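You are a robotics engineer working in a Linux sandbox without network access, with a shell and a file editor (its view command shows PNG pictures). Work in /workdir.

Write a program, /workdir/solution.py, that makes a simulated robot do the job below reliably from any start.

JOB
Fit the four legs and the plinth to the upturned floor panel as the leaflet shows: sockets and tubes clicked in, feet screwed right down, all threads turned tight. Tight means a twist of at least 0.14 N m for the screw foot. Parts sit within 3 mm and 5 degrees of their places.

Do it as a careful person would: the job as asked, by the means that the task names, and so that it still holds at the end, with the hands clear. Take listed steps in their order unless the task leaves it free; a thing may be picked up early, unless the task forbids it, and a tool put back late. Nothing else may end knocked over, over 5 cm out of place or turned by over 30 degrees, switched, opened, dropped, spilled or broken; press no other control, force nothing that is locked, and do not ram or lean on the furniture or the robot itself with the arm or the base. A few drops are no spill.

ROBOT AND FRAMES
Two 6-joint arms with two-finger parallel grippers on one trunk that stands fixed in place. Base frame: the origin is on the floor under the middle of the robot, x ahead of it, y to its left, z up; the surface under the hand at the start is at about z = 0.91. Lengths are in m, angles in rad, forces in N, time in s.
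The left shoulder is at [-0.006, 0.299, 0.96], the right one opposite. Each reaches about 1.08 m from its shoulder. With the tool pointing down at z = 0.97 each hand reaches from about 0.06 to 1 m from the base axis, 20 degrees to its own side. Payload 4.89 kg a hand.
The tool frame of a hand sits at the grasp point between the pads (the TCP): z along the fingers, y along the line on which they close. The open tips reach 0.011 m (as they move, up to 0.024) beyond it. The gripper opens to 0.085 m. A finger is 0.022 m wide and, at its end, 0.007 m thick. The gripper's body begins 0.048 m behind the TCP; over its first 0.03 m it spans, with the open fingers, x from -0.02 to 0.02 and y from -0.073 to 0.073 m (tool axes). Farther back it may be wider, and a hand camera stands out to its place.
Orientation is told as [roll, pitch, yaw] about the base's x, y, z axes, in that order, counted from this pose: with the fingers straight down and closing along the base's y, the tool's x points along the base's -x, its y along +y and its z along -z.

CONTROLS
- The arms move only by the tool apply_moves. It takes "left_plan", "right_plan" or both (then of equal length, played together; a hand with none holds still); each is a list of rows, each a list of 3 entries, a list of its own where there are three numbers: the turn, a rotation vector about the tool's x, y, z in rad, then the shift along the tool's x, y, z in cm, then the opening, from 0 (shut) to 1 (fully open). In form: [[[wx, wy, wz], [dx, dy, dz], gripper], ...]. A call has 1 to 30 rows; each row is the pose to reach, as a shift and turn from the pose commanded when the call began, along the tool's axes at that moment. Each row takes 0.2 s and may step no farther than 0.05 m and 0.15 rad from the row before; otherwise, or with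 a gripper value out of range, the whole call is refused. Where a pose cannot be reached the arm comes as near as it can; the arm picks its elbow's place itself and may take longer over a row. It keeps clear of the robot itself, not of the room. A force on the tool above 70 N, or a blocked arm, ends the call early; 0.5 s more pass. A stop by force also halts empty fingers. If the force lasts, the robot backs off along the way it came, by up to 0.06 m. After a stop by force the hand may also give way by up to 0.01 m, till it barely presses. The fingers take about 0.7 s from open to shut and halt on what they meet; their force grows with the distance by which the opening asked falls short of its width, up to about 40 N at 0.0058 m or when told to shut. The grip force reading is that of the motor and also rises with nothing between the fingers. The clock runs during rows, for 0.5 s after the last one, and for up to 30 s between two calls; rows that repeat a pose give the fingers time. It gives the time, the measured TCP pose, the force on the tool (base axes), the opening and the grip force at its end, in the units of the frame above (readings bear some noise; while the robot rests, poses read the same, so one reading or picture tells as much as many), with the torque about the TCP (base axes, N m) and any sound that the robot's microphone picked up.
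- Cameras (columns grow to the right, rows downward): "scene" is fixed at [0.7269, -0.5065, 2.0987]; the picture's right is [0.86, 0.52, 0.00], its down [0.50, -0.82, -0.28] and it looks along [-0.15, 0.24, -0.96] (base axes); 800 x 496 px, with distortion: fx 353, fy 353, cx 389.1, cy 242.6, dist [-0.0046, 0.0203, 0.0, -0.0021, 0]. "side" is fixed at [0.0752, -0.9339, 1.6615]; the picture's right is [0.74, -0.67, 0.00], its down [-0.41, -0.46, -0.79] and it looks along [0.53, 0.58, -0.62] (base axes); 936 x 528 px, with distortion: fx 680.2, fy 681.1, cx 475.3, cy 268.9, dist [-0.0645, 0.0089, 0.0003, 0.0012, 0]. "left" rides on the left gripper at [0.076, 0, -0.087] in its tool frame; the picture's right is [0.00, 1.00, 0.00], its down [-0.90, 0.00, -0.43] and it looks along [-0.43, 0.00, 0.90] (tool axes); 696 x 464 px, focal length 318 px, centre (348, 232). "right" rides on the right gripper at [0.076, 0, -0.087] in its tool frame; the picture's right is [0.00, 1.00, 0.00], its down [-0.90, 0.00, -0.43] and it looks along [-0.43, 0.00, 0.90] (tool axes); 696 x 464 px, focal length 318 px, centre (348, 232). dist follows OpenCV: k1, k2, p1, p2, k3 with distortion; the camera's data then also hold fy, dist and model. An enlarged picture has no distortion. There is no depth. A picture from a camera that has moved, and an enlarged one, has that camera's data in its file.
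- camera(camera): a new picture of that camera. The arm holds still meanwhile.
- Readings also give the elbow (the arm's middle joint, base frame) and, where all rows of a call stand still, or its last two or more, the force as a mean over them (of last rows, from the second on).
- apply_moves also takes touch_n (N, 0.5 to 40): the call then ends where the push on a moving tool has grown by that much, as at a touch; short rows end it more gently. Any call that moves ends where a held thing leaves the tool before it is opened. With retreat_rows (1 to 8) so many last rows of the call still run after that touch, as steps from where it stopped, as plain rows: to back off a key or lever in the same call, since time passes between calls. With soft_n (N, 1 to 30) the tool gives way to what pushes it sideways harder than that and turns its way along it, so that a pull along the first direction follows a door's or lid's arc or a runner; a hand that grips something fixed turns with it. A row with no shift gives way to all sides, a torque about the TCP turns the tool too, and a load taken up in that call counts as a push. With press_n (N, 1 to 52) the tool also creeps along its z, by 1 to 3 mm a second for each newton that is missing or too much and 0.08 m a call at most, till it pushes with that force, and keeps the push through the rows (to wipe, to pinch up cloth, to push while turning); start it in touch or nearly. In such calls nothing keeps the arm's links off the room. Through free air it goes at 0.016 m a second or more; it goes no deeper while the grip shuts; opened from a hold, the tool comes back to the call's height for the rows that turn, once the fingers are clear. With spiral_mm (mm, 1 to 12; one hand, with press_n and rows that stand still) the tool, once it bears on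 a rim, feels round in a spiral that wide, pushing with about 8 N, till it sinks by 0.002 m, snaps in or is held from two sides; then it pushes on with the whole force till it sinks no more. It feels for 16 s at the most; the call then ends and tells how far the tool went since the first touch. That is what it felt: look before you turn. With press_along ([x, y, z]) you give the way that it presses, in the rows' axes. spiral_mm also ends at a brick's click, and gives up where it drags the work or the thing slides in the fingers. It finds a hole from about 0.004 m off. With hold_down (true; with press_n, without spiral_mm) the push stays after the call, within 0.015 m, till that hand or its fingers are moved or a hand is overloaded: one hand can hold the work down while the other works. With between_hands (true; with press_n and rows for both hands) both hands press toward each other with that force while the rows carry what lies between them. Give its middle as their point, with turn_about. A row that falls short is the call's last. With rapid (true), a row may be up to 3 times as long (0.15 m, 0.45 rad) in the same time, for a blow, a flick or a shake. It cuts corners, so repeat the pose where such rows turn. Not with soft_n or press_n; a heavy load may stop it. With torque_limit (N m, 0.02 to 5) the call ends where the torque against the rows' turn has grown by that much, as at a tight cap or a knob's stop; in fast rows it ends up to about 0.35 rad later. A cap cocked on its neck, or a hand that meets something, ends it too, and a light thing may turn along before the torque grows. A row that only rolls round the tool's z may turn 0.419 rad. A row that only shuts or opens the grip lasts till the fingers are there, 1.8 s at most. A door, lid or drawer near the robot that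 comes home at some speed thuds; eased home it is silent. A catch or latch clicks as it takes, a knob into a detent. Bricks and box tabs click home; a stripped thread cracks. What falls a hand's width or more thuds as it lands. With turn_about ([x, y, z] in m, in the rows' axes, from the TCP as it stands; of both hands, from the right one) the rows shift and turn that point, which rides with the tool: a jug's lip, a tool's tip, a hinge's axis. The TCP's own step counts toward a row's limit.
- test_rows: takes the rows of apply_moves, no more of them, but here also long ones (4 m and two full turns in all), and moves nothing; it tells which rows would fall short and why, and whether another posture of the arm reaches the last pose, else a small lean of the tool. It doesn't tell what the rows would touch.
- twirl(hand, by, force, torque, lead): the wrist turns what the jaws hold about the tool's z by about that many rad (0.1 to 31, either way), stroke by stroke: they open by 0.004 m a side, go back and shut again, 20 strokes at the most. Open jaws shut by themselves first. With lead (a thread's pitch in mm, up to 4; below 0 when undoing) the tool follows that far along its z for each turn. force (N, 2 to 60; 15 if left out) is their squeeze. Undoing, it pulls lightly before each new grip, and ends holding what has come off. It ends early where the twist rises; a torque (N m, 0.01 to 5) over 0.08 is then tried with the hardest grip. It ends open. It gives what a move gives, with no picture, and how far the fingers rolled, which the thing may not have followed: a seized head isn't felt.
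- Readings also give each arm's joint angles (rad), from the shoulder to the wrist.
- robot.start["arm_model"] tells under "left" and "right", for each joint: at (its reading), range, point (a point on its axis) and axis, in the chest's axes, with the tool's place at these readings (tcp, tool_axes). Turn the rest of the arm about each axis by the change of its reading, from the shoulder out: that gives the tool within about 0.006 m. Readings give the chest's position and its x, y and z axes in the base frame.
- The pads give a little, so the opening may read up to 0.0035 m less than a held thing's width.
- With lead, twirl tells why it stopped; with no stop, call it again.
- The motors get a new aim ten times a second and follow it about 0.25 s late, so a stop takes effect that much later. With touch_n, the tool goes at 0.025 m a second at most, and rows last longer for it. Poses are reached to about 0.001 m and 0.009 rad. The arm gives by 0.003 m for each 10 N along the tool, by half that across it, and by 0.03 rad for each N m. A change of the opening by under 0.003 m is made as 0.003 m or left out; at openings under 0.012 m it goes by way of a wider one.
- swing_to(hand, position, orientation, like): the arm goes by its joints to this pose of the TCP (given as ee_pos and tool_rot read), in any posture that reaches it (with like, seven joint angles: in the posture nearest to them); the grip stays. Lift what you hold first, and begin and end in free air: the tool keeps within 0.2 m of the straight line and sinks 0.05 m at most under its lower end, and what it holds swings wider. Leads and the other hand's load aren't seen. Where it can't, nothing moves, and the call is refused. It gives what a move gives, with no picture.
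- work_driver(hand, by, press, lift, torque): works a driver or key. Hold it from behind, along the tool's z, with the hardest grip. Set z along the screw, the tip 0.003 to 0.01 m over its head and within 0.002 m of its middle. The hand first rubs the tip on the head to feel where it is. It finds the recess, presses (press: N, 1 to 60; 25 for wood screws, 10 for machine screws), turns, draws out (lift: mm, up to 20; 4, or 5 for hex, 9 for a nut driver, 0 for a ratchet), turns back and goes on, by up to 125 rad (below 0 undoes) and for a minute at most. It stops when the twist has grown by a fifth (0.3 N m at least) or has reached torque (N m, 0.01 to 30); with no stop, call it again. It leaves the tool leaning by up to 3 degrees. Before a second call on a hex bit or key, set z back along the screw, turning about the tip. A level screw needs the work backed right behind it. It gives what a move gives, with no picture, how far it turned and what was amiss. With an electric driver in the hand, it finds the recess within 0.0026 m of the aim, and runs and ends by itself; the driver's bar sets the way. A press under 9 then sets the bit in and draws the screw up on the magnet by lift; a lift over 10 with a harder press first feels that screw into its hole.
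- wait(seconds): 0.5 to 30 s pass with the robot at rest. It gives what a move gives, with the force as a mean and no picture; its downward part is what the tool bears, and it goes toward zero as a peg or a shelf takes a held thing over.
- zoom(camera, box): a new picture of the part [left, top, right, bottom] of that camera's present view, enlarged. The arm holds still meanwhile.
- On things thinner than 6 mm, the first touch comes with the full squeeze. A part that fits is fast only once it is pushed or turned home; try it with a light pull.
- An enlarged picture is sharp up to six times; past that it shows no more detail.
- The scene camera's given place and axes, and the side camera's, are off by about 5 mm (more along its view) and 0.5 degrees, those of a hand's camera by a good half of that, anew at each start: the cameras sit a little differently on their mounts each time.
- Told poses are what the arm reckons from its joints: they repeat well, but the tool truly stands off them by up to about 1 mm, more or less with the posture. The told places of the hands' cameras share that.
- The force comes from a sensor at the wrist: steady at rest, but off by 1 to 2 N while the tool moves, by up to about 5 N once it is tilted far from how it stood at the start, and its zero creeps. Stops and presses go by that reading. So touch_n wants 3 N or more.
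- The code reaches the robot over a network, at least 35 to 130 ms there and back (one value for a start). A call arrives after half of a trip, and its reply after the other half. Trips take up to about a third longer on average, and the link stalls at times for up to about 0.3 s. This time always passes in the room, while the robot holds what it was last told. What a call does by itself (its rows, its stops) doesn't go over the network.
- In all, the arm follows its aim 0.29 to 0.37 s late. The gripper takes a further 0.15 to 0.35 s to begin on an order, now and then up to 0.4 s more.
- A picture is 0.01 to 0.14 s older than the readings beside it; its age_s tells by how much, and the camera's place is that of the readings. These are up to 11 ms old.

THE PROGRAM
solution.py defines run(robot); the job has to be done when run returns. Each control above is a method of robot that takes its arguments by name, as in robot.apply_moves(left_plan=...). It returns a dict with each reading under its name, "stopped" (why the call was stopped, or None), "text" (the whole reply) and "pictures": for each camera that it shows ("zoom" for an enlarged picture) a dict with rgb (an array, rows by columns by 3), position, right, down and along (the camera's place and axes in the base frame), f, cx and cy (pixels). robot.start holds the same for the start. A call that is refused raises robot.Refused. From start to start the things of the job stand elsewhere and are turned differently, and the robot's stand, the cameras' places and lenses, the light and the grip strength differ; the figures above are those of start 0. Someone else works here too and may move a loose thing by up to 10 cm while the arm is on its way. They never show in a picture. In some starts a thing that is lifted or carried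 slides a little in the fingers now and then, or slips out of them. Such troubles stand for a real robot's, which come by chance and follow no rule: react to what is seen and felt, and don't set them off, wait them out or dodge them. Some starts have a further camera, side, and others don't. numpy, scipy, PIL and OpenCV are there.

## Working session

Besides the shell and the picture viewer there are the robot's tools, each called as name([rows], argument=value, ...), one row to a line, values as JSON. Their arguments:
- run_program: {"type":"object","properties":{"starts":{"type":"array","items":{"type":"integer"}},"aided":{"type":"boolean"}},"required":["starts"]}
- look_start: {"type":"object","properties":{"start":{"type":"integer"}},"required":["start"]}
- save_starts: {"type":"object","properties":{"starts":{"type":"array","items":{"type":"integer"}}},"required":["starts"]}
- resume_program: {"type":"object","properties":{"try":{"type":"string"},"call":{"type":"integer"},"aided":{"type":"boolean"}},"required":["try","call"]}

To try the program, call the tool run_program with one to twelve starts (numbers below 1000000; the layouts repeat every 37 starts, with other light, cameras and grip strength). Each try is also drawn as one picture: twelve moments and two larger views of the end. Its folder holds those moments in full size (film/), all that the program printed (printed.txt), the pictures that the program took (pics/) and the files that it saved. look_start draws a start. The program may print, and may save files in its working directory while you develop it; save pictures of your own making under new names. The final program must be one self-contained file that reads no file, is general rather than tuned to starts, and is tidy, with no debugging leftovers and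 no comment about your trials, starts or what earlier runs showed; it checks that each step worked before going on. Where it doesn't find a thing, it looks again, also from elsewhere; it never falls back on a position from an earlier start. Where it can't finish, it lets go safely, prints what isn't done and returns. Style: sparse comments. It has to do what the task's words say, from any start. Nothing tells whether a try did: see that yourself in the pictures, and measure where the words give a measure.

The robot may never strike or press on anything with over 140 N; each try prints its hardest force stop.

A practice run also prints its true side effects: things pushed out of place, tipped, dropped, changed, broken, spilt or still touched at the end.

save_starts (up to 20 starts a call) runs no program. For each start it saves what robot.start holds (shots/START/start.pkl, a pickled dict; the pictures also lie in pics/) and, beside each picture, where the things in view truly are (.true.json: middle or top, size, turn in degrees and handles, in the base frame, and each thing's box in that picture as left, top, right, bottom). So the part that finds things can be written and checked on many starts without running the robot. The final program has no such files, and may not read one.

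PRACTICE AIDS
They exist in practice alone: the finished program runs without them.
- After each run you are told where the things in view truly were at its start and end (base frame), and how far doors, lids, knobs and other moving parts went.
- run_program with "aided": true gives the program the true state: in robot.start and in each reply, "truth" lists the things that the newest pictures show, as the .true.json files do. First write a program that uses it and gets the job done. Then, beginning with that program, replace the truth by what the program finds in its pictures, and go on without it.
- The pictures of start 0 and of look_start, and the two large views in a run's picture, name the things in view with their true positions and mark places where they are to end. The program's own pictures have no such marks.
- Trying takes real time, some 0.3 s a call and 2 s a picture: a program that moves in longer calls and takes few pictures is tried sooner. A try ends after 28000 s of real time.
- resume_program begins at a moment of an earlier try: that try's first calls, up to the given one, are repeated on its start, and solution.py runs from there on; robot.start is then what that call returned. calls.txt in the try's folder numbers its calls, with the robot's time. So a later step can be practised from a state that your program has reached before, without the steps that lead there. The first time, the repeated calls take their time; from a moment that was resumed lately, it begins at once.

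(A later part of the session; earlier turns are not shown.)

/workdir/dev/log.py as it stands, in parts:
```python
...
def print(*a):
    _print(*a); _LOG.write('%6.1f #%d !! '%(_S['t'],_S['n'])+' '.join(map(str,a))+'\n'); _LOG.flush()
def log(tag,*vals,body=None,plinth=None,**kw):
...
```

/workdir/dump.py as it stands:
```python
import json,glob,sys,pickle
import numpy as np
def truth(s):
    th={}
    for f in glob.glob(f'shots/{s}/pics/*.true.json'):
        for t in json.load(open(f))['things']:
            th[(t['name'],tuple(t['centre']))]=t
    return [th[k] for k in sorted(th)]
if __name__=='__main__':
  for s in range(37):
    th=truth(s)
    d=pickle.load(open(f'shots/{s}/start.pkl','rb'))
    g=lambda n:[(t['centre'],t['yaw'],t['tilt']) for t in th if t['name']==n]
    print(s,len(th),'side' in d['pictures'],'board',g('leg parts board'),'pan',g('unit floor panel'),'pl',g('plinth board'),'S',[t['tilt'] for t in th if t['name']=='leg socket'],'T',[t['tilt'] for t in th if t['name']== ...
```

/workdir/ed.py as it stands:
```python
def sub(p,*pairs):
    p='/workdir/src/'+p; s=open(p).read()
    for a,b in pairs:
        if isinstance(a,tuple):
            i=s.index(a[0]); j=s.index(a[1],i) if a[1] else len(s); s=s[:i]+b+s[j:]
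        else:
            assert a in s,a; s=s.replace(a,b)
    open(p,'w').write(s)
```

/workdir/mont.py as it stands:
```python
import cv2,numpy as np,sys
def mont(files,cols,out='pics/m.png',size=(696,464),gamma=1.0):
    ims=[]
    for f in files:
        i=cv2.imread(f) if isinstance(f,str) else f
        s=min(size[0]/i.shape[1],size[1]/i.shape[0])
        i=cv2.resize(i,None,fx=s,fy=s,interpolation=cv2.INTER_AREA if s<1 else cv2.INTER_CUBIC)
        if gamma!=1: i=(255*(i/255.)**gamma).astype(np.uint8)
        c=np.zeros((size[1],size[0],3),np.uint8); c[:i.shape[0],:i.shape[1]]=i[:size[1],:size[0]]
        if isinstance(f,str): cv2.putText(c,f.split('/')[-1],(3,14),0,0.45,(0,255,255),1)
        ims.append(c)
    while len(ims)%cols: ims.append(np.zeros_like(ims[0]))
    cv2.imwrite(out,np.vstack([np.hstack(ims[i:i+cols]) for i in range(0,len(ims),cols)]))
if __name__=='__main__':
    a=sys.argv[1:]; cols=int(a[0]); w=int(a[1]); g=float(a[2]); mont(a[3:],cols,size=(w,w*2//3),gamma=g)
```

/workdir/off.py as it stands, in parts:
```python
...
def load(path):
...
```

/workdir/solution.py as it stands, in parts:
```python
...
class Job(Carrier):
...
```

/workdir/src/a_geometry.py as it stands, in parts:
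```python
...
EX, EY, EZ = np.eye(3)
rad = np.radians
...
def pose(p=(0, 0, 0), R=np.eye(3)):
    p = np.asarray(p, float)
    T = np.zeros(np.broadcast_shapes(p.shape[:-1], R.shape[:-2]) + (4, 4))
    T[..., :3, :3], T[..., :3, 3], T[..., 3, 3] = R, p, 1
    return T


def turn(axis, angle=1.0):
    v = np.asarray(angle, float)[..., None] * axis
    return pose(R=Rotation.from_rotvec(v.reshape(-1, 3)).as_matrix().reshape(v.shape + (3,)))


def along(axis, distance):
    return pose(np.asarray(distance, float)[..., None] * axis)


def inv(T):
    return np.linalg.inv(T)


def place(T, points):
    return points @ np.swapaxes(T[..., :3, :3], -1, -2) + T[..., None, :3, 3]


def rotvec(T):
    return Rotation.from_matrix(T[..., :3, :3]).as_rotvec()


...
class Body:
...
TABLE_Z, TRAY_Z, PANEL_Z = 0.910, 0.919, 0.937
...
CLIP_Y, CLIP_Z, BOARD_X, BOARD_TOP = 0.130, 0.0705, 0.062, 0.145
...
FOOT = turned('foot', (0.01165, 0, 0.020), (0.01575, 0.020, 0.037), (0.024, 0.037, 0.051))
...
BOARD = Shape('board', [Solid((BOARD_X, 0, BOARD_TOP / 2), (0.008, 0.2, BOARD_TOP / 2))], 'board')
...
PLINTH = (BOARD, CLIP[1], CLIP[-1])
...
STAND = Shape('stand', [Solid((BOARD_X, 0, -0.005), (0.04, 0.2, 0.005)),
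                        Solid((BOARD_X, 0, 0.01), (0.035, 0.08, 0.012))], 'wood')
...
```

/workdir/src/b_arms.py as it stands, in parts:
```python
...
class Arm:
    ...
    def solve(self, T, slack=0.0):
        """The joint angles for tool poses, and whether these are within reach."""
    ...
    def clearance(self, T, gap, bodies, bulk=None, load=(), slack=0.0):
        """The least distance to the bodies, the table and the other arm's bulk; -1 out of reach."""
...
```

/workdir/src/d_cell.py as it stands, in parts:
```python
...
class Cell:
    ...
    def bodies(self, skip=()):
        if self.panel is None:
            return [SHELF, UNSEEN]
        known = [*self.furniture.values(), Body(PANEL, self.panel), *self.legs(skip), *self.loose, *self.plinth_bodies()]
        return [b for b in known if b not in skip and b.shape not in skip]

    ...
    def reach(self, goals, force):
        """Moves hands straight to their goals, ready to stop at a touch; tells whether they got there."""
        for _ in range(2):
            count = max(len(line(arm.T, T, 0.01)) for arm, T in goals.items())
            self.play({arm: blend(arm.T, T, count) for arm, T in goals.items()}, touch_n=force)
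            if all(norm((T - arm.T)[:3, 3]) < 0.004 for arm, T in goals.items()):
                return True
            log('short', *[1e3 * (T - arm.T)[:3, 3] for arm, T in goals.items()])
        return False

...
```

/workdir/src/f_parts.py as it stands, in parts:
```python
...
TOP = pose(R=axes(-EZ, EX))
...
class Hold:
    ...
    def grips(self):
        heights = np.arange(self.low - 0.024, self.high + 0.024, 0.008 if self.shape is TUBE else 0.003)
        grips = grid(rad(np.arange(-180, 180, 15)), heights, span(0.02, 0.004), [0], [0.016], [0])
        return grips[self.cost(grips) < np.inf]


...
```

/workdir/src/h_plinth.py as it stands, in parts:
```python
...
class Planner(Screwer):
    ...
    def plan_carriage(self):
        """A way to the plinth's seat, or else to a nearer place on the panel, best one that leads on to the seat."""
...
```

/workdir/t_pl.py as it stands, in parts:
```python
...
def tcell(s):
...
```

View /workdir/runs/034_start175/film.png

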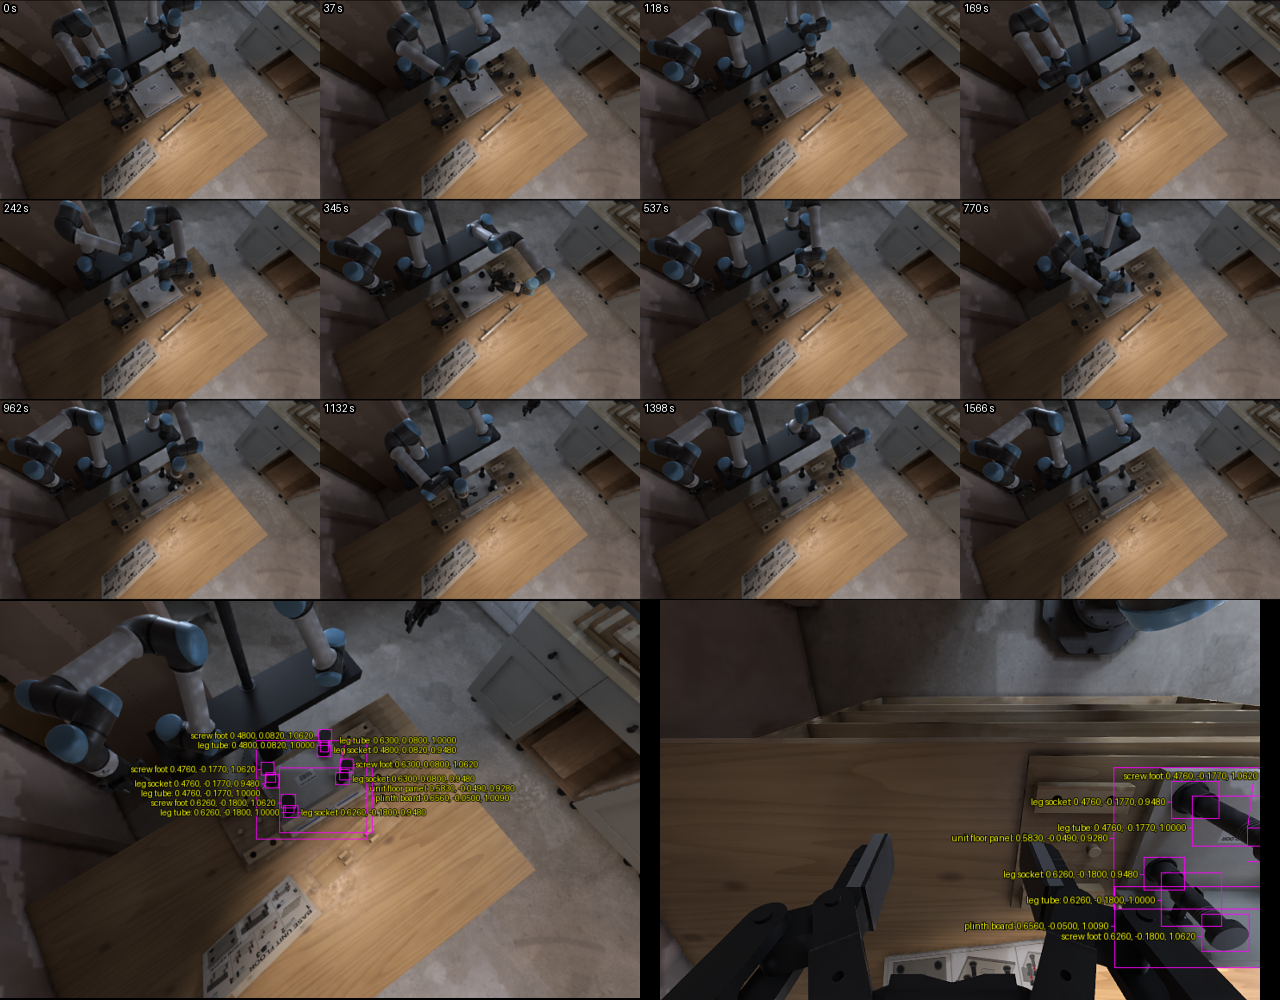

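```bash
cd /workdir; ls shots/30 shots/30/pics; python3 - <<'P'
import json,glob
for f in glob.glob('shots/30/pics/*scene.true.json'):
    d=json.load(open(f)); t=d['things'] if isinstance(d,dict) else d
    for x in t:
        if any(k in x['name'] for k in('plinth','panel','board','stand')): print(x)
P
cat t_pl3.py; cat rv.py | head -40
```

```text
shots/30:
pics
start.pkl

shots/30/pics:
000_left.json
000_left.png
000_left.true.json
000_right.json
000_right.png
000_right.true.json
000_scene.json
000_scene.png
000_scene.true.json
000_side.json
000_side.png
000_side.true.json
{'name': 'unit floor panel', 'centre': [0.683, -0.11, 0.928], 'size': [0.364, 0.301, 0.018], 'yaw': -91.0, 'tilt': 0, 'foot_top_z': [0.919, 0.937], 'box': [326, 196, 504, 366]}
{'name': 'plinth board', 'centre': [1.088, -0.121, 0.947], 'size': [0.4, 0.083, 0.145], 'yaw': 84.0, 'tilt': 42, 'foot_top_z': [0.865, 1.029], 'box': [250, 112, 397, 230]}
{'name': 'leg parts board', 'centre': [0.683, -0.11, 0.925], 'size': [0.8, 0.335, 0.031], 'yaw': -91.0, 'tilt': 0, 'foot_top_z': [0.91, 0.941], 'box': [257, 152, 563, 432]}
from t_pl import *
import time,sys
for s in map(int,sys.argv[1:]):
    j,_,_=tcell(s)
    for k in range(4):
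        t=time.time()
        try: p=j.plan_carriage()
        except Mishap as m: print(s,m,round(time.time()-t,1)); break
        tl=[(a.name[0],round(np.degrees(np.arccos(-G[2,2]*.99999))),round(np.degrees(np.arctan2(G[1,2],G[0,2])))) for a,G in p.grips.items()]
        print(s,Body(BOARD,j.plinth).middle.round(2),'%.1fs c%.1f'%(time.time()-t,p.cost),tl,'tip',round(np.degrees(norm(rotvec(inv(j.plinth)@p.stops[1])))),len(p.stops),'h%.3f'%p.stops[3][2,3],(inv(j.panel)@p.stops[-1])[:2,3].round(3),flush=True)
        if np.allclose(p.stops[-1],j.plinth_seat()): break
        j.plinth=p.stops[-1]
# view logged pictures with the model drawn in:  rv.py run pic pic ...   (state at the next call is drawn)
from off import *
import sys
def stream(f):
    f=open(f,'rb'); out=[]
    while True:
        try: out.append(pickle.load(f))
        except EOFError: return out
ALL={s.name:s for s in PARTS+(TRAY,LEAFLET,STAND,SHELF.shape,UNSEEN.shape)}
def log(*a,**k): pass
class Rb:
    start={'pictures':{}}
for n,y in (('left',.56),('right',-.56)):
    Rb.start.update({n+'_tool_rot':[0,0,0],n+'_ee_pos':[.36,y,1.26],n+'_finger_gap':.085,n+'_wrist_force':[0,0,0],n+'_wrist_torque':[0,0,0]})
def mk(l):
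    out=[]
    for n,T,sc in l: b=Body(ALL[n],T); b.score=sc; out.append(b)
    return out
def job_of(d):
    j=Job(Rb); j.panel,j.plinth,j.plinth_fitted=d['panel'],d['plinth'],d['plinth_fitted']; j.furniture={b.shape:b for b in [SHELF]+mk(d['furniture'][1:])}; j.loose=mk(d['loose'])
    j.fitted={ALL[n]:h for n,h in d['fitted'].items()}; j.secured={(ALL[n],h) for n,h in d['secured']}
    for a,e in zip(j.arms,d['arms']): a.lens,a.opening,a.width,a.load,a.T,a.gap=e['lens'],e['opening'],e['width'],mk(e['load']),e['T'],e['gap']
    return j
class Run:
    def __init__(s,name):
        s.dir=glob.glob('/workdir/runs/'+name+'*')[0] if not glob.glob('/workdir/runs/'+name) else '/workdir/runs/'+name
        s.pics={p['pic']:p for p in stream(s.dir+'/pics.pkl')}; s.states={d['n']:d for d in stream(s.dir+'/states.pkl')}
    def pic(s,k,j=None):
        e=s.pics[k]; j0=job_of(e['state']); d=dict(e['data']); d['rgb']=cv2.imdecode(d['rgb'],1)
        a=[a for a in j0.arms if a.name==e['cam']]
        p=Picture(d,a[0],j0.other(a[0])) if a else Picture(d)
        return p
    def before(s,k): return job_of(s.pics[k]['state'])
    def after(s,k): return job_of(s.states.get(s.pics[k]['n'],s.pics[k]['state']))
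if __name__=='__main__':
    r=Run(sys.argv[1]); ims=[]
    for k in map(int,sys.argv[2:]):
        p=r.pic(k); j=r.after(k)
        im=draw(p,[b for b in j.scenery() if b.shape.name not in('unseen','leaflet')]+([Body(BORES,j.panel)] if j.panel is not None else []),gamma=.6,scale=1.15)
        m=cv2.resize(p.fingers,im.shape[1::-1],interpolation=0); im[(m>0)&(cv2.erode(m,np.ones((3,3)))==0)]=(0,0,255)
```

look_start(start=30)

```text
t: 0.0
left_ee_pos: [0.3824, 0.0663, 1.206]
left_tool_rot: [0.0, 0.0, 0.0]
left_wrist_force: [0.0, 0.0, 0.0]
left_wrist_torque: [0.0, 0.0, 0.0]
left_finger_gap: 0.0852
left_grasp_force: 0.1
left_joint angles: [0.548, -0.065, 0.0, 1.471, 1.407, 1.571, 0.548]
left_elbow: [0.0328, 0.4281, 1.3839]
right_ee_pos: [0.4757, -0.2971, 1.2489]
right_tool_rot: [0.0, 0.0, -0.002]
right_wrist_force: [0.0, 0.0, 0.0]
right_wrist_torque: [0.0, 0.0, 0.0]
right_finger_gap: 0.0852
right_grasp_force: 0.1
right_joint angles: [-0.026, -0.152, 0.0, 1.436, 1.286, 1.571, -0.024]
right_elbow: [-0.004, -0.411, 1.3801]
chest position: [-0.0001, -0.0001, 0.96]
chest axes: [[1.0, 0.0, 0.0], [0.0, 1.0, 0.0], [0.0, 0.0, 1.0]]
pictures: runs/035_start30/pics/000_scene.png, runs/035_start30/pics/000_right.png, runs/035_start30/pics/000_left.png, runs/035_start30/pics/000_side.png
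```

View /workdir/runs/035_start30/pics/000_side.png

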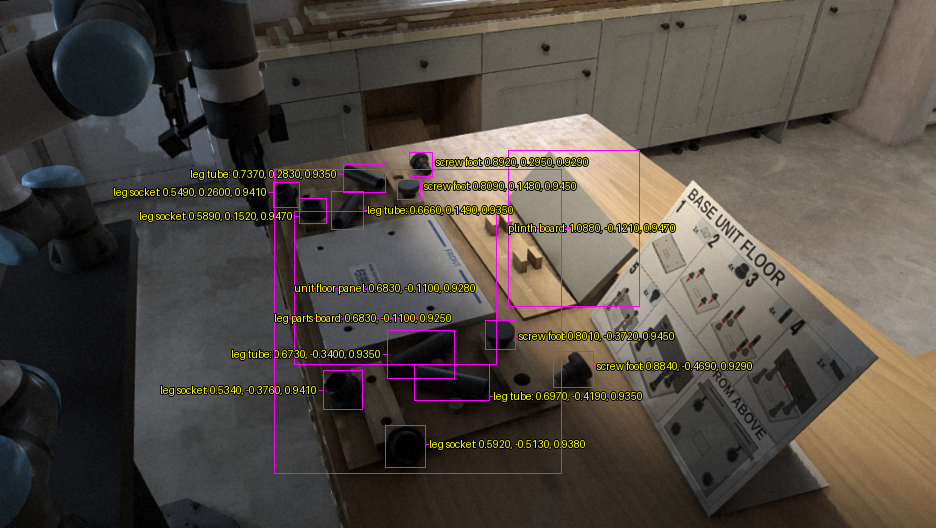

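```bash
cd /workdir; python3 - <<'P'
import cv2
a=cv2.imread('shots/30/pics/000_scene.png'); print(a.shape)
import pickle
d=pickle.load(open('shots/30/start.pkl','rb'))
a=d['pictures']['scene']['rgb'][:,:,::-1]
cv2.imwrite('pics/m.png',cv2.resize(a[90:270,220:440],None,fx=4.5,fy=4.5,interpolation=cv2.INTER_CUBIC))
P
cat t_pl.py; cat off.py | head -50
```

```text
(496, 800, 3)
from rv import *
from dump import truth
def tcell(s):
    T={t['name']:t for t in truth(s)}; j=Job(Rb); pa,pl=T['unit floor panel'],T['plinth board']
    y=(pa['yaw']+180)%180-90
    j.panel=pose([*pa['centre'][:2],PANEL_Z])@turn(EZ,rad(y if s!=29 else -90))
    j.plinth=pose([*pl['centre'][:2],pl['centre'][2]-.0725])@turn(EZ,rad(pl['yaw']+90))@along(EX,-.0285)
    if abs(rad(pl['yaw']+90))<1.5 and s in (3,6,7,8,10,25,28): j.plinth=j.plinth@along(EX,.0285)@turn(EZ,np.pi)@along(EX,-.0285)
    j.furniture[TRAY]=Body(TRAY,pose([*pa['centre'][:2],TRAY_Z])); j.furniture[STAND]=Body(STAND,j.plinth)
    j.furniture[LEAFLET]=Body(LEAFLET,pose([pa['centre'][0]+.35,pa['centre'][1]-.5,TABLE_Z])@turn(EZ,-.2)@turn(EY,.42))
    j.loose=[Body(FOOT,pose(t['centre'])@pose(-FOOT.middle)) for n,t in T.items() if 'foot' in n]
    j.fitted[SOCKET]={0,1,2,3}; j.fitted[TUBE]={0,1,2,3}
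    return j,pa,pl
if __name__=='__main__':
  import time
  for s in range(37):
    j,pa,pl=tcell(s); t=time.time(); g,c=j.plan_rings(j.plinth)
    f=lambda G:(round(np.degrees(np.arccos(-G[2,2]))),round(np.degrees(np.arctan2(G[1,2],G[0,2]))))
    print(s,pa['yaw'],pl['yaw'],j.plinth[:2,3].round(2),round(c,2),g and [f(G) for G in g.values()],round(time.time()-t,1))
# offline helpers: load src, collected data
import glob,pickle,time,numpy as np,cv2
for f in sorted(glob.glob('/workdir/src/*.py')): exec(compile(open(f).read(),f,'exec'),globals())
from mont import mont
class FA:
    def __init__(s,name,lens): s.name=name; s.lens=lens; s.gap=0.085
def load(path):
    d=pickle.load(open(path,'rb')); arms={n:FA(n,l) for n,l in d['lens'].items()}
    pics=[]; th={}
    for e in d['log']:
        a=arms.get(e['cam'])
        if a: a.gap=e['gap']
        p=Picture(e['data'],a); p.tag=e['tag']; p.cam=e['cam']; pics.append(p)
        t=e['truth']
        if t:
            for x in (t['things'] if isinstance(t,dict) else t): th[(x['name'],tuple(x['centre']))]=x
    d['pics']=pics; d['truth']=[th[k] for k in sorted(th)]; d['arms']=arms
    return d
def draw(p,bodies,gamma=0.7,scale=1,col=(0,255,0),im=None):
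    if im is None:
        im=(255*(p.rgb[...,::-1]/255)**gamma).astype(np.uint8).copy()
        if scale!=1: im=cv2.resize(im,None,fx=scale,fy=scale,interpolation=cv2.INTER_CUBIC)
    for b in bodies:
        pts,_=p.outline(b)
        for u,v in (p.project(pts)+.5)*scale-.5:
            if 0<=u<im.shape[1]-1 and 0<=v<im.shape[0]-1: im[int(round(v)),int(round(u))]=col
    return im
def crop(p,im,point,half,scale=1):
    u,v=((p.project(point)+.5)*scale).astype(int); h=int(half*p.scale(point)*scale)
    return cv2.getRectSubPix(im,(2*h,2*h),(float(u),float(v)))
SH={s.name:s for s in PARTS}
def labels(f): return [Body(SH[n],T) for n,T,a in pickle.load(open(f.replace('data','lab'),'rb'))]
def start_of(f): return int(f.split('start')[1].split('/')[0])
FILES=sorted(glob.glob('/workdir/runs/01[5-8]_*/data.pkl'),key=start_of)
```

View /workdir/pics/m.png

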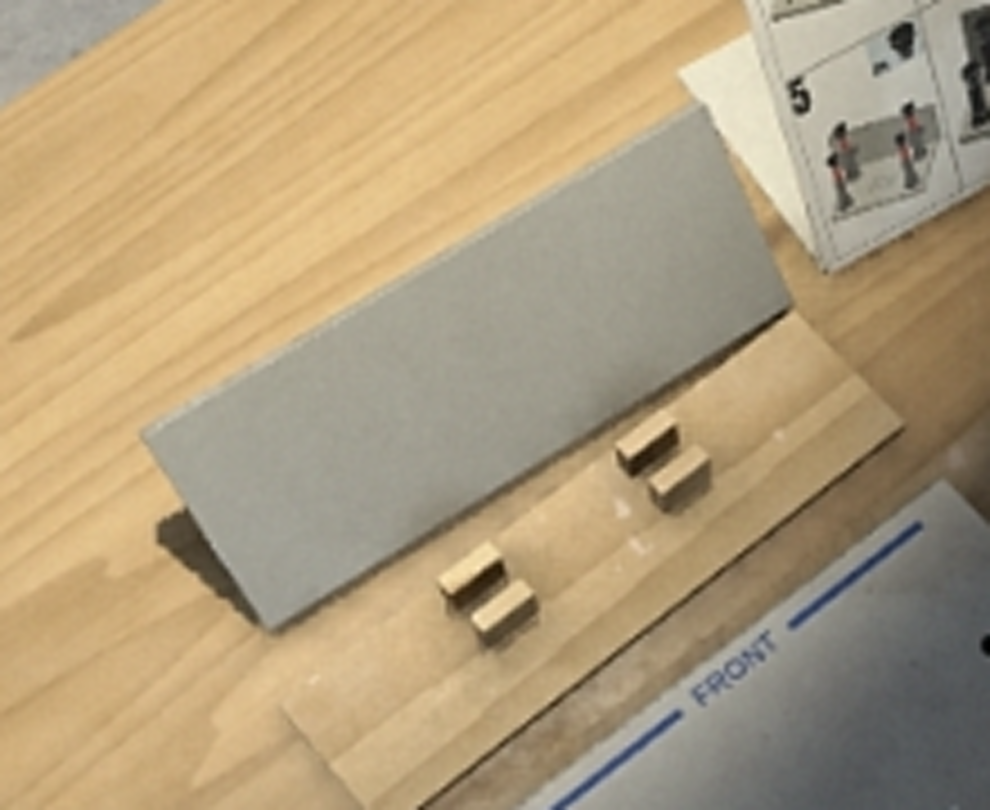

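```bash
cd /workdir; ls dev; cat dev/nofeet.py; cat > t_top.py <<'P'
from t_pl import *
j,pa,pl=tcell(30)
def lean_back(a):
    h=along(EX,BOARD_X-.008); return h@turn(EY,-a)@inv(h)
base=pose([0,0,TABLE_Z])@turn(EZ,rad(174))
T=base@lean_back(rad(42.8)); c=Body(BOARD,T).middle
base=pose([1.063-c[0],-.121-c[1],0])@base; T=base@lean_back(rad(42.8))
print(Body(BOARD,T).middle, place(T,np.array([[.0285,0,.0725]])), 'upright',Body(BOARD,base).middle)
j.plinth=T; j.furniture[STAND]=Body(STAND,pose([.95,-.11,.92])@turn(EZ,np.pi)@along(EX,-BOARD_X))
j.loose=[Body(FOOT,pose(t['centre'])@pose(-FOOT.middle)) for t in truth(30) if 'foot' in t['name']]
for arm in j.arms:
  for y in (0,.03,.06,.1,-.05):
    out=[]
    for th in range(40,80,4):
      for roll in (0,np.pi):
        for az in (0,):
          corner=place(T,np.array([[BOARD_X+.008,y,BOARD_TOP]]))[0]
          R=base[:3,:3]@(turn(EZ,np.pi)@turn(EY,-rad(th))@TOP@turn(EZ,roll))[:3,:3]
          up=R[:,0]*np.sign(R[2,0])
          G=pose(corner+.011*up-.009*R[:,2],R)
          if arm.solve(G)[1]: out.append((th,int(roll>0),round(1e3*float(arm.clearance(G,.03,j.bodies(PLINTH))))))
    print(arm.name,y,out)
import time
for dx in (0,-.015,-.03):
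    j.plinth=along(EX,dx)@base; t=time.time()
    try:
        p=j.plan_carriage(); print(dx,p.cost,[a.name for a in p.grips],np.degrees(rotvec(inv(j.plinth)@p.stops[1])).round(),[np.degrees(np.arccos(-G[2,2])).round() for G in p.grips.values()],(inv(j.panel)@p.stops[-1])[:2,3].round(3),time.time()-t)
    except Mishap as m: print(dx,m)
P
python3 t_top.py
```

```text
cal0.py
collect.py
e1.py
e10.py
e11.py
e2.py
e3.py
e4.py
e5.py
e6.py
e7.py
e8.py
e9.py
kin.py
lib0.py
lib1.py
log.py
nofeet.py
notplinth.py
pinch.py
t_cal.py
_fa=Job.fit_all
Job.fit_all=lambda j,s: None if s is FOOT else _fa(j,s)
[ 1.063      -0.121       0.96863095] [[ 1.0874453  -0.1235693   0.94586966]] upright [ 1.01189186 -0.11562832  0.9825    ]
left 0 []
left 0.03 []
left 0.06 []
left 0.1 []
left -0.05 []
right 0 []
right 0.03 []
right 0.06 [(60, 0, 0), (60, 1, 0), (64, 1, -3), (68, 1, -5), (72, 1, -6), (76, 1, -12)]
right 0.1 [(52, 0, 30), (52, 1, 30), (56, 1, 30), (60, 1, 30), (64, 1, 22), (68, 1, 5), (72, 1, -11), (76, 1, -28)]
right -0.05 []
0 3.121780786620213 ['right'] [ 0. 28. -0.] [np.float64(20.0)] [-0.066 -0.1  ] 1.1058666706085205
-0.015 2.409774227036449 ['right'] [ 0. 21. -0.] [np.float64(35.0)] [-0.066 -0.1  ] 1.4170916080474854
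-0.03 2.89463886549793 ['right'] [ 0. 28. -0.] [np.float64(0.0)] [-0.066  0.1  ] 1.0298118591308594
```

```bash
cd /workdir; cat > dev/tubes.py <<'P'
import os
if 'start148' not in os.getcwd():
    _fa=Job.fit_all
    Job.fit_all=lambda j,s: None if s is FOOT else _fa(j,s)
    _pe=Job.persist
    Job.persist=lambda j,step,done,m: None if step==j.advance_plinth else _pe(j,step,done,m)
P
python3 - <<'P'
from ed import sub
sub('d_cell.py',("log('short', *[1e3 * (T - arm.T)[:3, 3] for arm, T in goals.items()])","log('short', *[1e3 * (T - arm.T)[:3, 3] for arm, T in goals.items()], *[arm.force for arm in goals], *[arm.torque for arm in goals])"))
P
cat build.sh; cat src/*.py dev/log.py dev/tubes.py > solution.py
```

```text
#!/bin/bash
# usage: build.sh [dev hook files...]
cd /workdir && cat src/*.py "$@" > solution.py && python3 -m py_compile solution.py && wc -l solution.py
```

run_program(starts=[148,30,150,175,179,183], aided=true)

```text
start 148: the program ran to its end; ended at 1251 s after 633 calls; force stops 0; side effects: none; picture: runs/036_start148/film.png
truly, at the start (base frame, m): unit floor panel middle [0.574, -0.046, 0.928], turned -90.0 degrees; plinth board middle [0.852, -0.024, 0.991], turned -83.0 degrees; leg socket middle [0.483, 0.204, 0.947], turned -89.0 degrees; leg socket middle [0.422, 0.283, 0.94], turned -174.0 degrees; leg socket middle [0.42, -0.301, 0.938], turned -134.0 degrees; leg socket middle [0.442, -0.398, 0.941], turned -26.0 degrees; leg tube middle [0.569, 0.225, 0.935], turned 151.0 degrees; leg tube middle [0.639, 0.259, 0.935], turned 155.0 degrees; leg tube middle [0.572, -0.301, 0.935], turned -167.0 degrees; leg tube middle [0.555, -0.418, 0.935], turned -170.0 degrees; screw foot middle [0.513,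 0.356, 0.935], turned -39.0 degrees; screw foot middle [0.743, 0.335, 0.944], turned 172.0 degrees; screw foot middle [0.656, -0.305, 0.944], turned 72.0 degrees; screw foot middle [0.66, -0.431, 0.944], turned 165.0 degrees; leg parts board middle [0.583, -0.055, 0.925], turned -89.0 degrees
truly, at the end (base frame, m): unit floor panel middle [0.574, -0.045, 0.928], turned -90.0 degrees; plinth board middle [0.646, -0.045, 1.009], turned -90.0 degrees; leg socket middle [0.619, 0.085, 0.948], turned -128.0 degrees; leg socket middle [0.469, 0.086, 0.948], turned 138.0 degrees; leg socket middle [0.467, -0.174, 0.948], turned -136.0 degrees; leg socket middle [0.617, -0.175, 0.948], turned -18.0 degrees; leg tube middle [0.619, 0.085, 1.0], turned 42.0 degrees; leg tube middle [0.469, 0.086, 1.0], turned 38.0 degrees; leg tube middle [0.467, -0.174, 1.0], turned -180.0 degrees; leg tube middle [0.617, -0.175, 1.0], turned -156.0 degrees; screw foot middle [0.619, 0.085, 1.062], turned 15.0 degrees; screw foot middle [0.469, 0.086, 1.062], turned 163.0 degrees; screw foot middle [0.467, -0.174, 1.062], turned -35.0 degrees; screw foot middle [0.617, -0.175, 1.062], turned -103.0 degrees
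Trying again: no free way for the left hand.
All parts are fitted.
end t=1251 calls 633 pics 128 cpu 97

start 30: the program ran to its end; ended at 541 s after 238 calls; force stops 0; side effects: none; picture: runs/036_start30/film.png
truly, at the start (base frame, m): unit floor panel middle [0.683, -0.11, 0.928], turned -91.0 degrees; plinth board middle [1.088, -0.121, 0.947], turned 84.0 degrees; leg socket middle [0.589, 0.152, 0.947], turned -91.0 degrees; leg socket middle [0.549, 0.26, 0.941], turned 112.0 degrees; leg socket middle [0.534, -0.376, 0.941], turned 52.0 degrees; leg socket middle [0.592, -0.513, 0.938], turned -135.0 degrees; leg tube middle [0.666, 0.149, 0.935], turned -82.0 degrees; leg tube middle [0.737, 0.283, 0.935], turned 97.0 degrees; leg tube middle [0.673, -0.34, 0.935], turned 176.0 degrees; leg tube middle [0.697, -0.419, 0.935], turned -12.0 degrees; screw foot middle [0.809, 0.148, 0.945], turned -91.0 degrees; screw foot middle [0.892, 0.295, 0.929], turned 146.0 degrees; screw foot middle [0.801, -0.372, 0.945], turned -91.0 degrees; screw foot middle [0.884, -0.469, 0.929], turned 86.0 degrees; leg parts board middle [0.683, -0.11, 0.925], turned -91.0 degrees
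truly, at the end (base frame, m): unit floor panel middle [0.683, -0.11, 0.928], turned -91.0 degrees; plinth board middle [1.088, -0.121, 0.947], turned 84.0 degrees; leg socket middle [0.73, 0.019, 0.948], turned -126.0 degrees; leg socket middle [0.58, 0.022, 0.948], turned 79.0 degrees; leg socket middle [0.575, -0.238, 0.948], turned 60.0 degrees; leg socket middle [0.725, -0.24, 0.948], turned 142.0 degrees; leg tube middle [0.58, 0.022, 1.0], turned 43.0 degrees; leg tube middle [0.73, 0.019, 1.0], turned 149.0 degrees; leg tube middle [0.575, -0.238, 1.0], turned 152.0 degrees; leg tube middle [0.725, -0.24, 1.0], turned -149.0 degrees; screw foot middle [0.81, 0.148, 0.945], turned -91.0 degrees; screw foot middle [0.892, 0.295, 0.929], turned 146.0 degrees; screw foot middle [0.801, -0.372, 0.945], turned -91.0 degrees; screw foot middle [0.884, -0.469, 0.929], turned 86.0 degrees
Not done: foot 1, foot 2, foot 3, foot 4, plinth.
end t=541 calls 238 pics 61 cpu 53

start 150: the program ran to its end; ended at 650 s after 285 calls; force stops 0; side effects: none; picture: runs/036_start150/film.png
truly, at the start (base frame, m): unit floor panel middle [0.739, -0.05, 0.928], turned -90.0 degrees; plinth board middle [0.967, -0.037, 0.991], turned -90.0 degrees; leg socket middle [0.708, 0.21, 0.941], turned 66.0 degrees; leg socket middle [0.59, 0.312, 0.941], turned -37.0 degrees; leg socket middle [0.59, -0.287, 0.941], turned 174.0 degrees; leg socket middle [0.591, -0.458, 0.931], turned 63.0 degrees; leg tube middle [0.812, 0.195, 0.976], turned -152.0 degrees; leg tube middle [0.792, 0.274, 0.935], turned -35.0 degrees; leg tube middle [0.784, -0.299, 0.935], turned 27.0 degrees; leg tube middle [0.762, -0.434, 0.935], turned 56.0 degrees; screw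 foot middle [0.919, 0.228, 0.935], turned 133.0 degrees; screw foot middle [0.799, 0.364, 0.935], turned -92.0 degrees; screw foot middle [0.862, -0.31, 0.945], turned -90.0 degrees; screw foot middle [0.839, -0.475, 0.929], turned 170.0 degrees
truly, at the end (base frame, m): unit floor panel middle [0.739, -0.05, 0.928], turned -90.0 degrees; plinth board middle [0.967, -0.037, 0.991], turned -90.0 degrees; leg socket middle [0.784, 0.08, 0.948], turned 35.0 degrees; leg socket middle [0.634, 0.08, 0.948], turned -46.0 degrees; leg socket middle [0.634, -0.18, 0.948], turned -166.0 degrees; leg socket middle [0.784, -0.18, 0.948], turned 162.0 degrees; leg tube middle [0.634, 0.08, 1.0], turned 71.0 degrees; leg tube middle [0.784, 0.08, 1.0], turned 135.0 degrees; leg tube middle [0.634, -0.18, 1.0], turned -45.0 degrees; leg tube middle [0.784, -0.18, 1.0], turned -150.0 degrees; screw foot middle [0.919, 0.228, 0.935], turned 133.0 degrees; screw foot middle [0.799, 0.364, 0.935], turned -92.0 degrees; screw foot middle [0.862, -0.31, 0.945], turned -90.0 degrees; screw foot middle [0.838, -0.475, 0.929], turned 170.0 degrees
Not done: foot 1, foot 2, foot 3, foot 4, plinth.
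end t=650 calls 285 pics 77 cpu 81

start 175: the program ran to its end; ended at 637 s after 280 calls; force stops 0; side effects: none; picture: runs/036_start175/film.png
truly, at the start (base frame, m): unit floor panel middle [0.582, -0.047, 0.928], turned -91.0 degrees; plinth board middle [0.869, -0.035, 0.991], turned -83.0 degrees; leg socket middle [0.428, 0.195, 0.94], turned 161.0 degrees; leg socket middle [0.423, 0.336, 0.938], turned -167.0 degrees; leg socket middle [0.481, -0.305, 0.947], turned -91.0 degrees; leg socket middle [0.432, -0.427, 0.941], turned 144.0 degrees; leg tube middle [0.545, 0.197, 0.935], turned 164.0 degrees; leg tube middle [0.685, 0.495, 0.926], turned 63.0 degrees; leg tube middle [0.658, -0.315, 0.976], turned 101.0 degrees; leg tube middle [0.643, -0.394, 0.935], turned 5.0 degrees; screw foot middle [0.778, 0.249, 0.929], turned 80.0 degrees; screw foot middle [0.628, 0.29, 0.944], turned -177.0 degrees; screw foot middle [0.617, -0.46, 0.936], turned 120.0 degrees; screw foot middle [0.565, -0.316, 0.944], turned -144.0 degrees; leg parts board middle [0.582, -0.047, 0.925], turned -91.0 degrees
truly, at the end (base frame, m): unit floor panel middle [0.582, -0.047, 0.928], turned -91.0 degrees; plinth board middle [0.869, -0.035, 0.991], turned -83.0 degrees; leg socket middle [0.628, 0.083, 0.948], turned -70.0 degrees; leg socket middle [0.478, 0.084, 0.948], turned 161.0 degrees; leg socket middle [0.625, -0.177, 0.948], turned -5.0 degrees; leg socket middle [0.475, -0.175, 0.948], turned 168.0 degrees; leg tube middle [0.628, 0.083, 1.0], turned 50.0 degrees; leg tube middle [0.478, 0.084, 1.0], turned -120.0 degrees; leg tube middle [0.475, -0.175, 1.0], turned -39.0 degrees; leg tube middle [0.625, -0.177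, 1.0], turned -58.0 degrees; screw foot middle [0.778, 0.249, 0.929], turned 80.0 degrees; screw foot middle [0.628, 0.29, 0.944], turned -177.0 degrees; screw foot middle [0.618, -0.46, 0.935], turned 121.0 degrees; screw foot middle [0.565, -0.316, 0.944], turned -144.0 degrees
Trying again: a tube could not be reached.
Not done: foot 1, foot 2, foot 3, foot 4, plinth.
end t=637 calls 280 pics 79 cpu 102

start 179: the program ran to its end; ended at 877 s after 434 calls; force stops 0; side effects: none; picture: runs/036_start179/film.png
truly, at the start (base frame, m): unit floor panel middle [0.637, 0.045, 0.928], turned -91.0 degrees; plinth board middle [0.893, 0.059, 0.991], turned -86.0 degrees; leg socket middle [0.472, 0.314, 0.94], turned 47.0 degrees; leg socket middle [0.5, 0.416, 0.941], turned -56.0 degrees; leg socket middle [0.576, -0.233, 0.941], turned 2.0 degrees; leg socket middle [0.535, -0.304, 0.947], turned -91.0 degrees; leg tube middle [0.618, 0.312, 0.935], turned -84.0 degrees; leg tube middle [0.686, 0.356, 0.976], turned -48.0 degrees; leg tube middle [0.681, -0.224, 0.935], turned -59.0 degrees; leg tube middle [0.695, -0.344, 0.935], turned -81.0 degrees; screw foot middle [0.762, 0.303, 0.945], turned -91.0 degrees; screw foot middle [0.694, 0.428, 0.944], turned -135.0 degrees; screw foot middle [0.622, -0.318, 0.944], turned -158.0 degrees; screw foot middle [0.824, -0.304, 0.929], turned 116.0 degrees; leg parts board middle [0.637, 0.045, 0.925], turned -91.0 degrees
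truly, at the end (base frame, m): unit floor panel middle [0.636, 0.045, 0.928], turned -91.0 degrees; plinth board middle [0.893, 0.059, 0.991], turned -86.0 degrees; leg socket middle [0.532, 0.176, 0.948], turned 145.0 degrees; leg socket middle [0.682, 0.174, 0.948], turned -75.0 degrees; leg socket middle [0.529, -0.084, 0.948], turned 26.0 degrees; leg socket middle [0.679, -0.086, 0.948], turned 146.0 degrees; leg tube middle [0.682, 0.174, 1.0], turned 59.0 degrees; leg tube middle [0.532, 0.176, 1.0], turned 104.0 degrees; leg tube middle [0.679, -0.086, 1.0], turned -166.0 degrees; leg tube middle [0.529, -0.084, 1.0], turned 24.0 degrees; screw foot middle [0.762, 0.303, 0.945], turned -91.0 degrees; screw foot middle [0.694, 0.428, 0.944], turned -135.0 degrees; screw foot middle [0.622, -0.318, 0.944], turned -158.0 degrees; screw foot middle [0.824, -0.304, 0.929], turned 116.0 degrees
Trying again: a tube could not be reached.
Trying again: a tube is no longer where it was.
Not done: foot 1, foot 2, foot 3, foot 4, plinth.
end t=876 calls 434 pics 144 cpu 104

start 183: the program ran to its end; ended at 575 s after 263 calls; force stops 0; side effects: none; picture: runs/036_start183/film.png
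truly, at the start (base frame, m): unit floor panel middle [0.689, -0.1, 0.928], turned -90.0 degrees; plinth board middle [0.948, -0.041, 0.991], turned -91.0 degrees; leg socket middle [0.526, 0.156, 0.94], turned 110.0 degrees; leg socket middle [0.546, 0.248, 0.941], turned 144.0 degrees; leg socket middle [0.592, -0.36, 0.947], turned -90.0 degrees; leg socket middle [0.522, -0.455, 0.94], turned 122.0 degrees; leg tube middle [0.737, 0.162, 0.935], turned 123.0 degrees; leg tube middle [0.63, 0.311, 0.933], turned 90.0 degrees; leg tube middle [0.702, -0.36, 0.976], turned -90.0 degrees; leg tube middle [0.709, -0.413, 0.935], turned 159.0 degrees; screw foot middle [0.811, 0.16, 0.945], turned -90.0 degrees; screw foot middle [0.883, 0.256, 0.929], turned -86.0 degrees; screw foot middle [0.881, -0.367, 0.929], turned -65.0 degrees; screw foot middle [0.791, -0.523, 0.929], turned -175.0 degrees; leg parts board middle [0.689, -0.1, 0.925], turned -90.0 degrees
truly, at the end (base frame, m): unit floor panel middle [0.689, -0.099, 0.928], turned -90.0 degrees; plinth board middle [0.948, -0.041, 0.991], turned -91.0 degrees; leg socket middle [0.584, 0.03, 0.948], turned 89.0 degrees; leg socket middle [0.734, 0.031, 0.948], turned 126.0 degrees; leg socket middle [0.734, -0.229, 0.948], turned -20.0 degrees; leg socket middle [0.584, -0.23, 0.948], turned -155.0 degrees; leg tube middle [0.584, 0.03, 1.0], turned 45.0 degrees; leg tube middle [0.734, 0.031, 1.0], turned 159.0 degrees; leg tube middle [0.584, -0.23, 1.0], turned -103.0 degrees; leg tube middle [0.734, -0.229, 1.0], turned -77.0 degrees; screw foot middle [0.811, 0.161, 0.945], turned -90.0 degrees; screw foot middle [0.883, 0.256, 0.929], turned -86.0 degrees; screw foot middle [0.881, -0.367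, 0.929], turned -65.0 degrees; screw foot middle [0.791, -0.523, 0.929], turned -176.0 degrees
Not done: foot 1, foot 2, foot 3, foot 4, plinth.
end t=575 calls 263 pics 71 cpu 73
```

```bash
cd /workdir; cp bak/final_034.py solution.py; for s in 148 175 179; do ./lg.sh 036_start$s | cut -c1-200; done; grep -B8 "could not be reached" runs/036_start17[59]/log.txt | cut -d/ -f3 | cut -c1-190
```

```text
== 036_start148
 135.4 #61 p27 make way [-0.71, 0.71, 0.0] [30.0, 30.0, 30.0] 27.1
 190.8 #89 p32 lowered 10 [-0.6, -0.0, 8.3] [-2.4, -1.0, 1.9]
 192.5 #90 p32 lowered 10press [-0.13, -0.4, 0.25] [0.0, -1.6, 10.6]
 540.6 #260 p74 carriage 1.33 left right [42.0, 42.0] onto_tubes=True
 554.1 #265 p76 standing 0.45 [0.09, 0.34, -0.0] [0.0, -0.0, -0.11] ERR [-0.5, 0.4, 0.5] yaw -82.9/-83.0 tilt 0
 593.8 #285 p82 plinth on 0.79 [2.39, 1.5, -2.61] [0.02, -0.89, 0.32] 2.36 ERR [-0.8, 1.4, -1.7] yaw -89.4/-90.0 tilt 1
 631.4 #300 p87 target 0.42 [-0.3, 4.1, -0.1] PERR [-2.2, -1.1]
 636.1 #303 p87 lowered 10 [1.0, -2.2, 17.8] [1.7, -2.1, 1.2]
 637.8 #304 p87 lowered 10press [0.9, -2.2, 17.7] [2.6, -3.7, 9.7]
 640.4 #305 p87 lowered 10pressspiral [1.4, -2.9, 8.1] [0.3, -0.1, 1.3]
 745.5 #366 p91 twist 0.5
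 901.1 #445 p102 twist 0.6
1049.0 #523 p113 twist 0.6
1182.6 #589 p124 make way [0.0, 0.0, 0.0] [30.0, 30.0, 30.0] 30.0
1182.6 #589 !! Trying again: no free way for the left hand.
1223.6 #616 p126 twist 0.17
1251.0 #633 !! All parts are fitted.
1251.0 #633 !! end t=1251 calls 633 pics 128 cpu 97
== 036_start175
 214.1 #91 p32 lowered 10 [-0.06, 0.92, 1.74] [-1.4, 0.7, 1.1]
 257.9 #112 p37 make way [-0.71, -0.71, 0.0] [26.4, 30.0, 30.0] 19.9
 342.6 #152 p45 short [0.9, 2.0, -4.7] [-1.9, 0.4, -1.6] [0.15, -0.37, -0.03]
 343.7 #153 p45 short [0.4, 1.9, -4.4] [-2.5, 0.2, -1.2] [0.13, -0.41, -0.04]
 343.7 #153 !! Trying again: a tube could not be reached.
 466.3 #210 p61 lowered 10 [0.2, 0.2, -3.9] [0.7, -0.7, 1.2]
 527.1 #235 p66 lowered 10 [0.1, -0.2, 5.1] [0.1, 0.1, 1.9]
 595.2 #263 p77 before 0.75 3.2
 636.9 #280 !! Not done: foot 1, foot 2, foot 3, foot 4, plinth.
 636.9 #280 !! end t=637 calls 280 pics 79 cpu 102
== 036_start179
 191.4 #88 p31 lowered 10 [-0.0, -0.2, 10.4] [0.1, 0.2, 1.4]
 193.1 #89 p31 lowered 10press [-0.1, -0.3, 10.4] [-1.2, -0.7, 11.1]
 196.6 #90 p31 lowered 10pressspiral [2.87, 0.46, 1.0] [0.1, -0.5, 1.5]
 246.9 #113 p36 lowered 10 [0.06, 0.04, 1.74] [-0.6, -0.7, 2.8]
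 285.6 #133 p41 in hand 0.71 [-3.1, -1.6, -2.0] [-0.2, 5.6, 0.0] ERR [2.1, -1.3, 2.2] tilt 5.7/1
 291.1 #136 p41 lowered 10 [1.07, 0.52, 2.79] [1.8, -0.9, 1.6]
 310.6 #148 p44 short [-7.5, -9.3, -43.9] [-0.1, -1.1, 1.8] [0.21, -0.11, -0.03]
 311.7 #149 p44 short [-7.3, -9.7, -43.8] [0.3, -0.5, 2.1] [0.18, 0.0, -0.05]
 311.7 #149 !! Trying again: a tube could not be reached.
 316.8 #151 p44 TEXT heard: thud
 435.5 #207 p60 press 50 [-5.5, -2.2, 35.7] 1040.3
 454.7 #219 p62 pressed home 0.17
 455.7 #220 p62 STOP stopped in row 2 (right hand): the held thing left the tool; the commanded pose is now the measured one
 466.1 #225 p64 inspect tube 0.38 [17.8, 8.1, -12.4] ERR [11.3, 13.4, -1.0] tilt 126.5/117
 466.1 #225 !! Trying again: a tube is no longer where it was.
 521.8 #254 p75 make way [0.0, 1.0, 0.0] [30.0, 30.0, 30.0] 20.8
 876.5 #434 !! Not done: foot 1, foot 2, foot 3, foot 4, plinth.
 876.5 #434 !! end t=876 calls 434 pics 144 cpu 104
log.txt- 318.7 #141 p42 TEXT heard: snap
log.txt- 318.7 #141 p42 press 48 [-0.5, -1.3, 34.2] 967.3 sounds=heard: snap
log.txt- 333.3 #149 p44 inspect tube 0.72 [0.18, -0.95, -0.22] ERR [0.1, -1.6, 1.8] tilt 88.4
log.txt- 333.3 #149 p44 plan 2.13 28.2 62.0 [107.9, 12.8, 20.0, -0.5]
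log.txt- 339.5 #151 p45 before 0.81 1.05
log.txt- 342.6 #152 p45 short [0.9, 2.0, -4.7] [-1.9, 0.4, -1.6] [0.15, -0.37, -0.03]
log.txt- 343.7 #153 p45 short [0.4, 1.9, -4.4] [-2.5, 0.2, -1.2] [0.13, -0.41, -0.04]
log.txt- 343.7 #153 p45 trouble 
log.txt: 343.7 #153 !! Trying again: a tube could not be reached.
--
log.txt- 292.6 #137 p41 TEXT heard: snap
log.txt- 292.6 #137 p41 press 32 [-0.2, -2.6, 20.3] 967.7 sounds=heard: snap
log.txt- 306.3 #145 p43 inspect tube 0.7 [0.87, -0.19, 1.09] ERR [1.2, -0.6, 1.3] tilt 90.9
log.txt- 306.3 #145 p43 plan 1.38 16.3 74.6 [107.5, 14.8, 20.0, -0.1]
log.txt- 309.2 #147 p44 before 0.74 0.93
log.txt- 310.6 #148 p44 short [-7.5, -9.3, -43.9] [-0.1, -1.1, 1.8] [0.21, -0.11, -0.03]
log.txt- 311.7 #149 p44 short [-7.3, -9.7, -43.8] [0.3, -0.5, 2.1] [0.18, 0.0, -0.05]
log.txt- 311.7 #149 p44 trouble 
log.txt: 311.7 #149 !! Trying again: a tube could not be reached.
```

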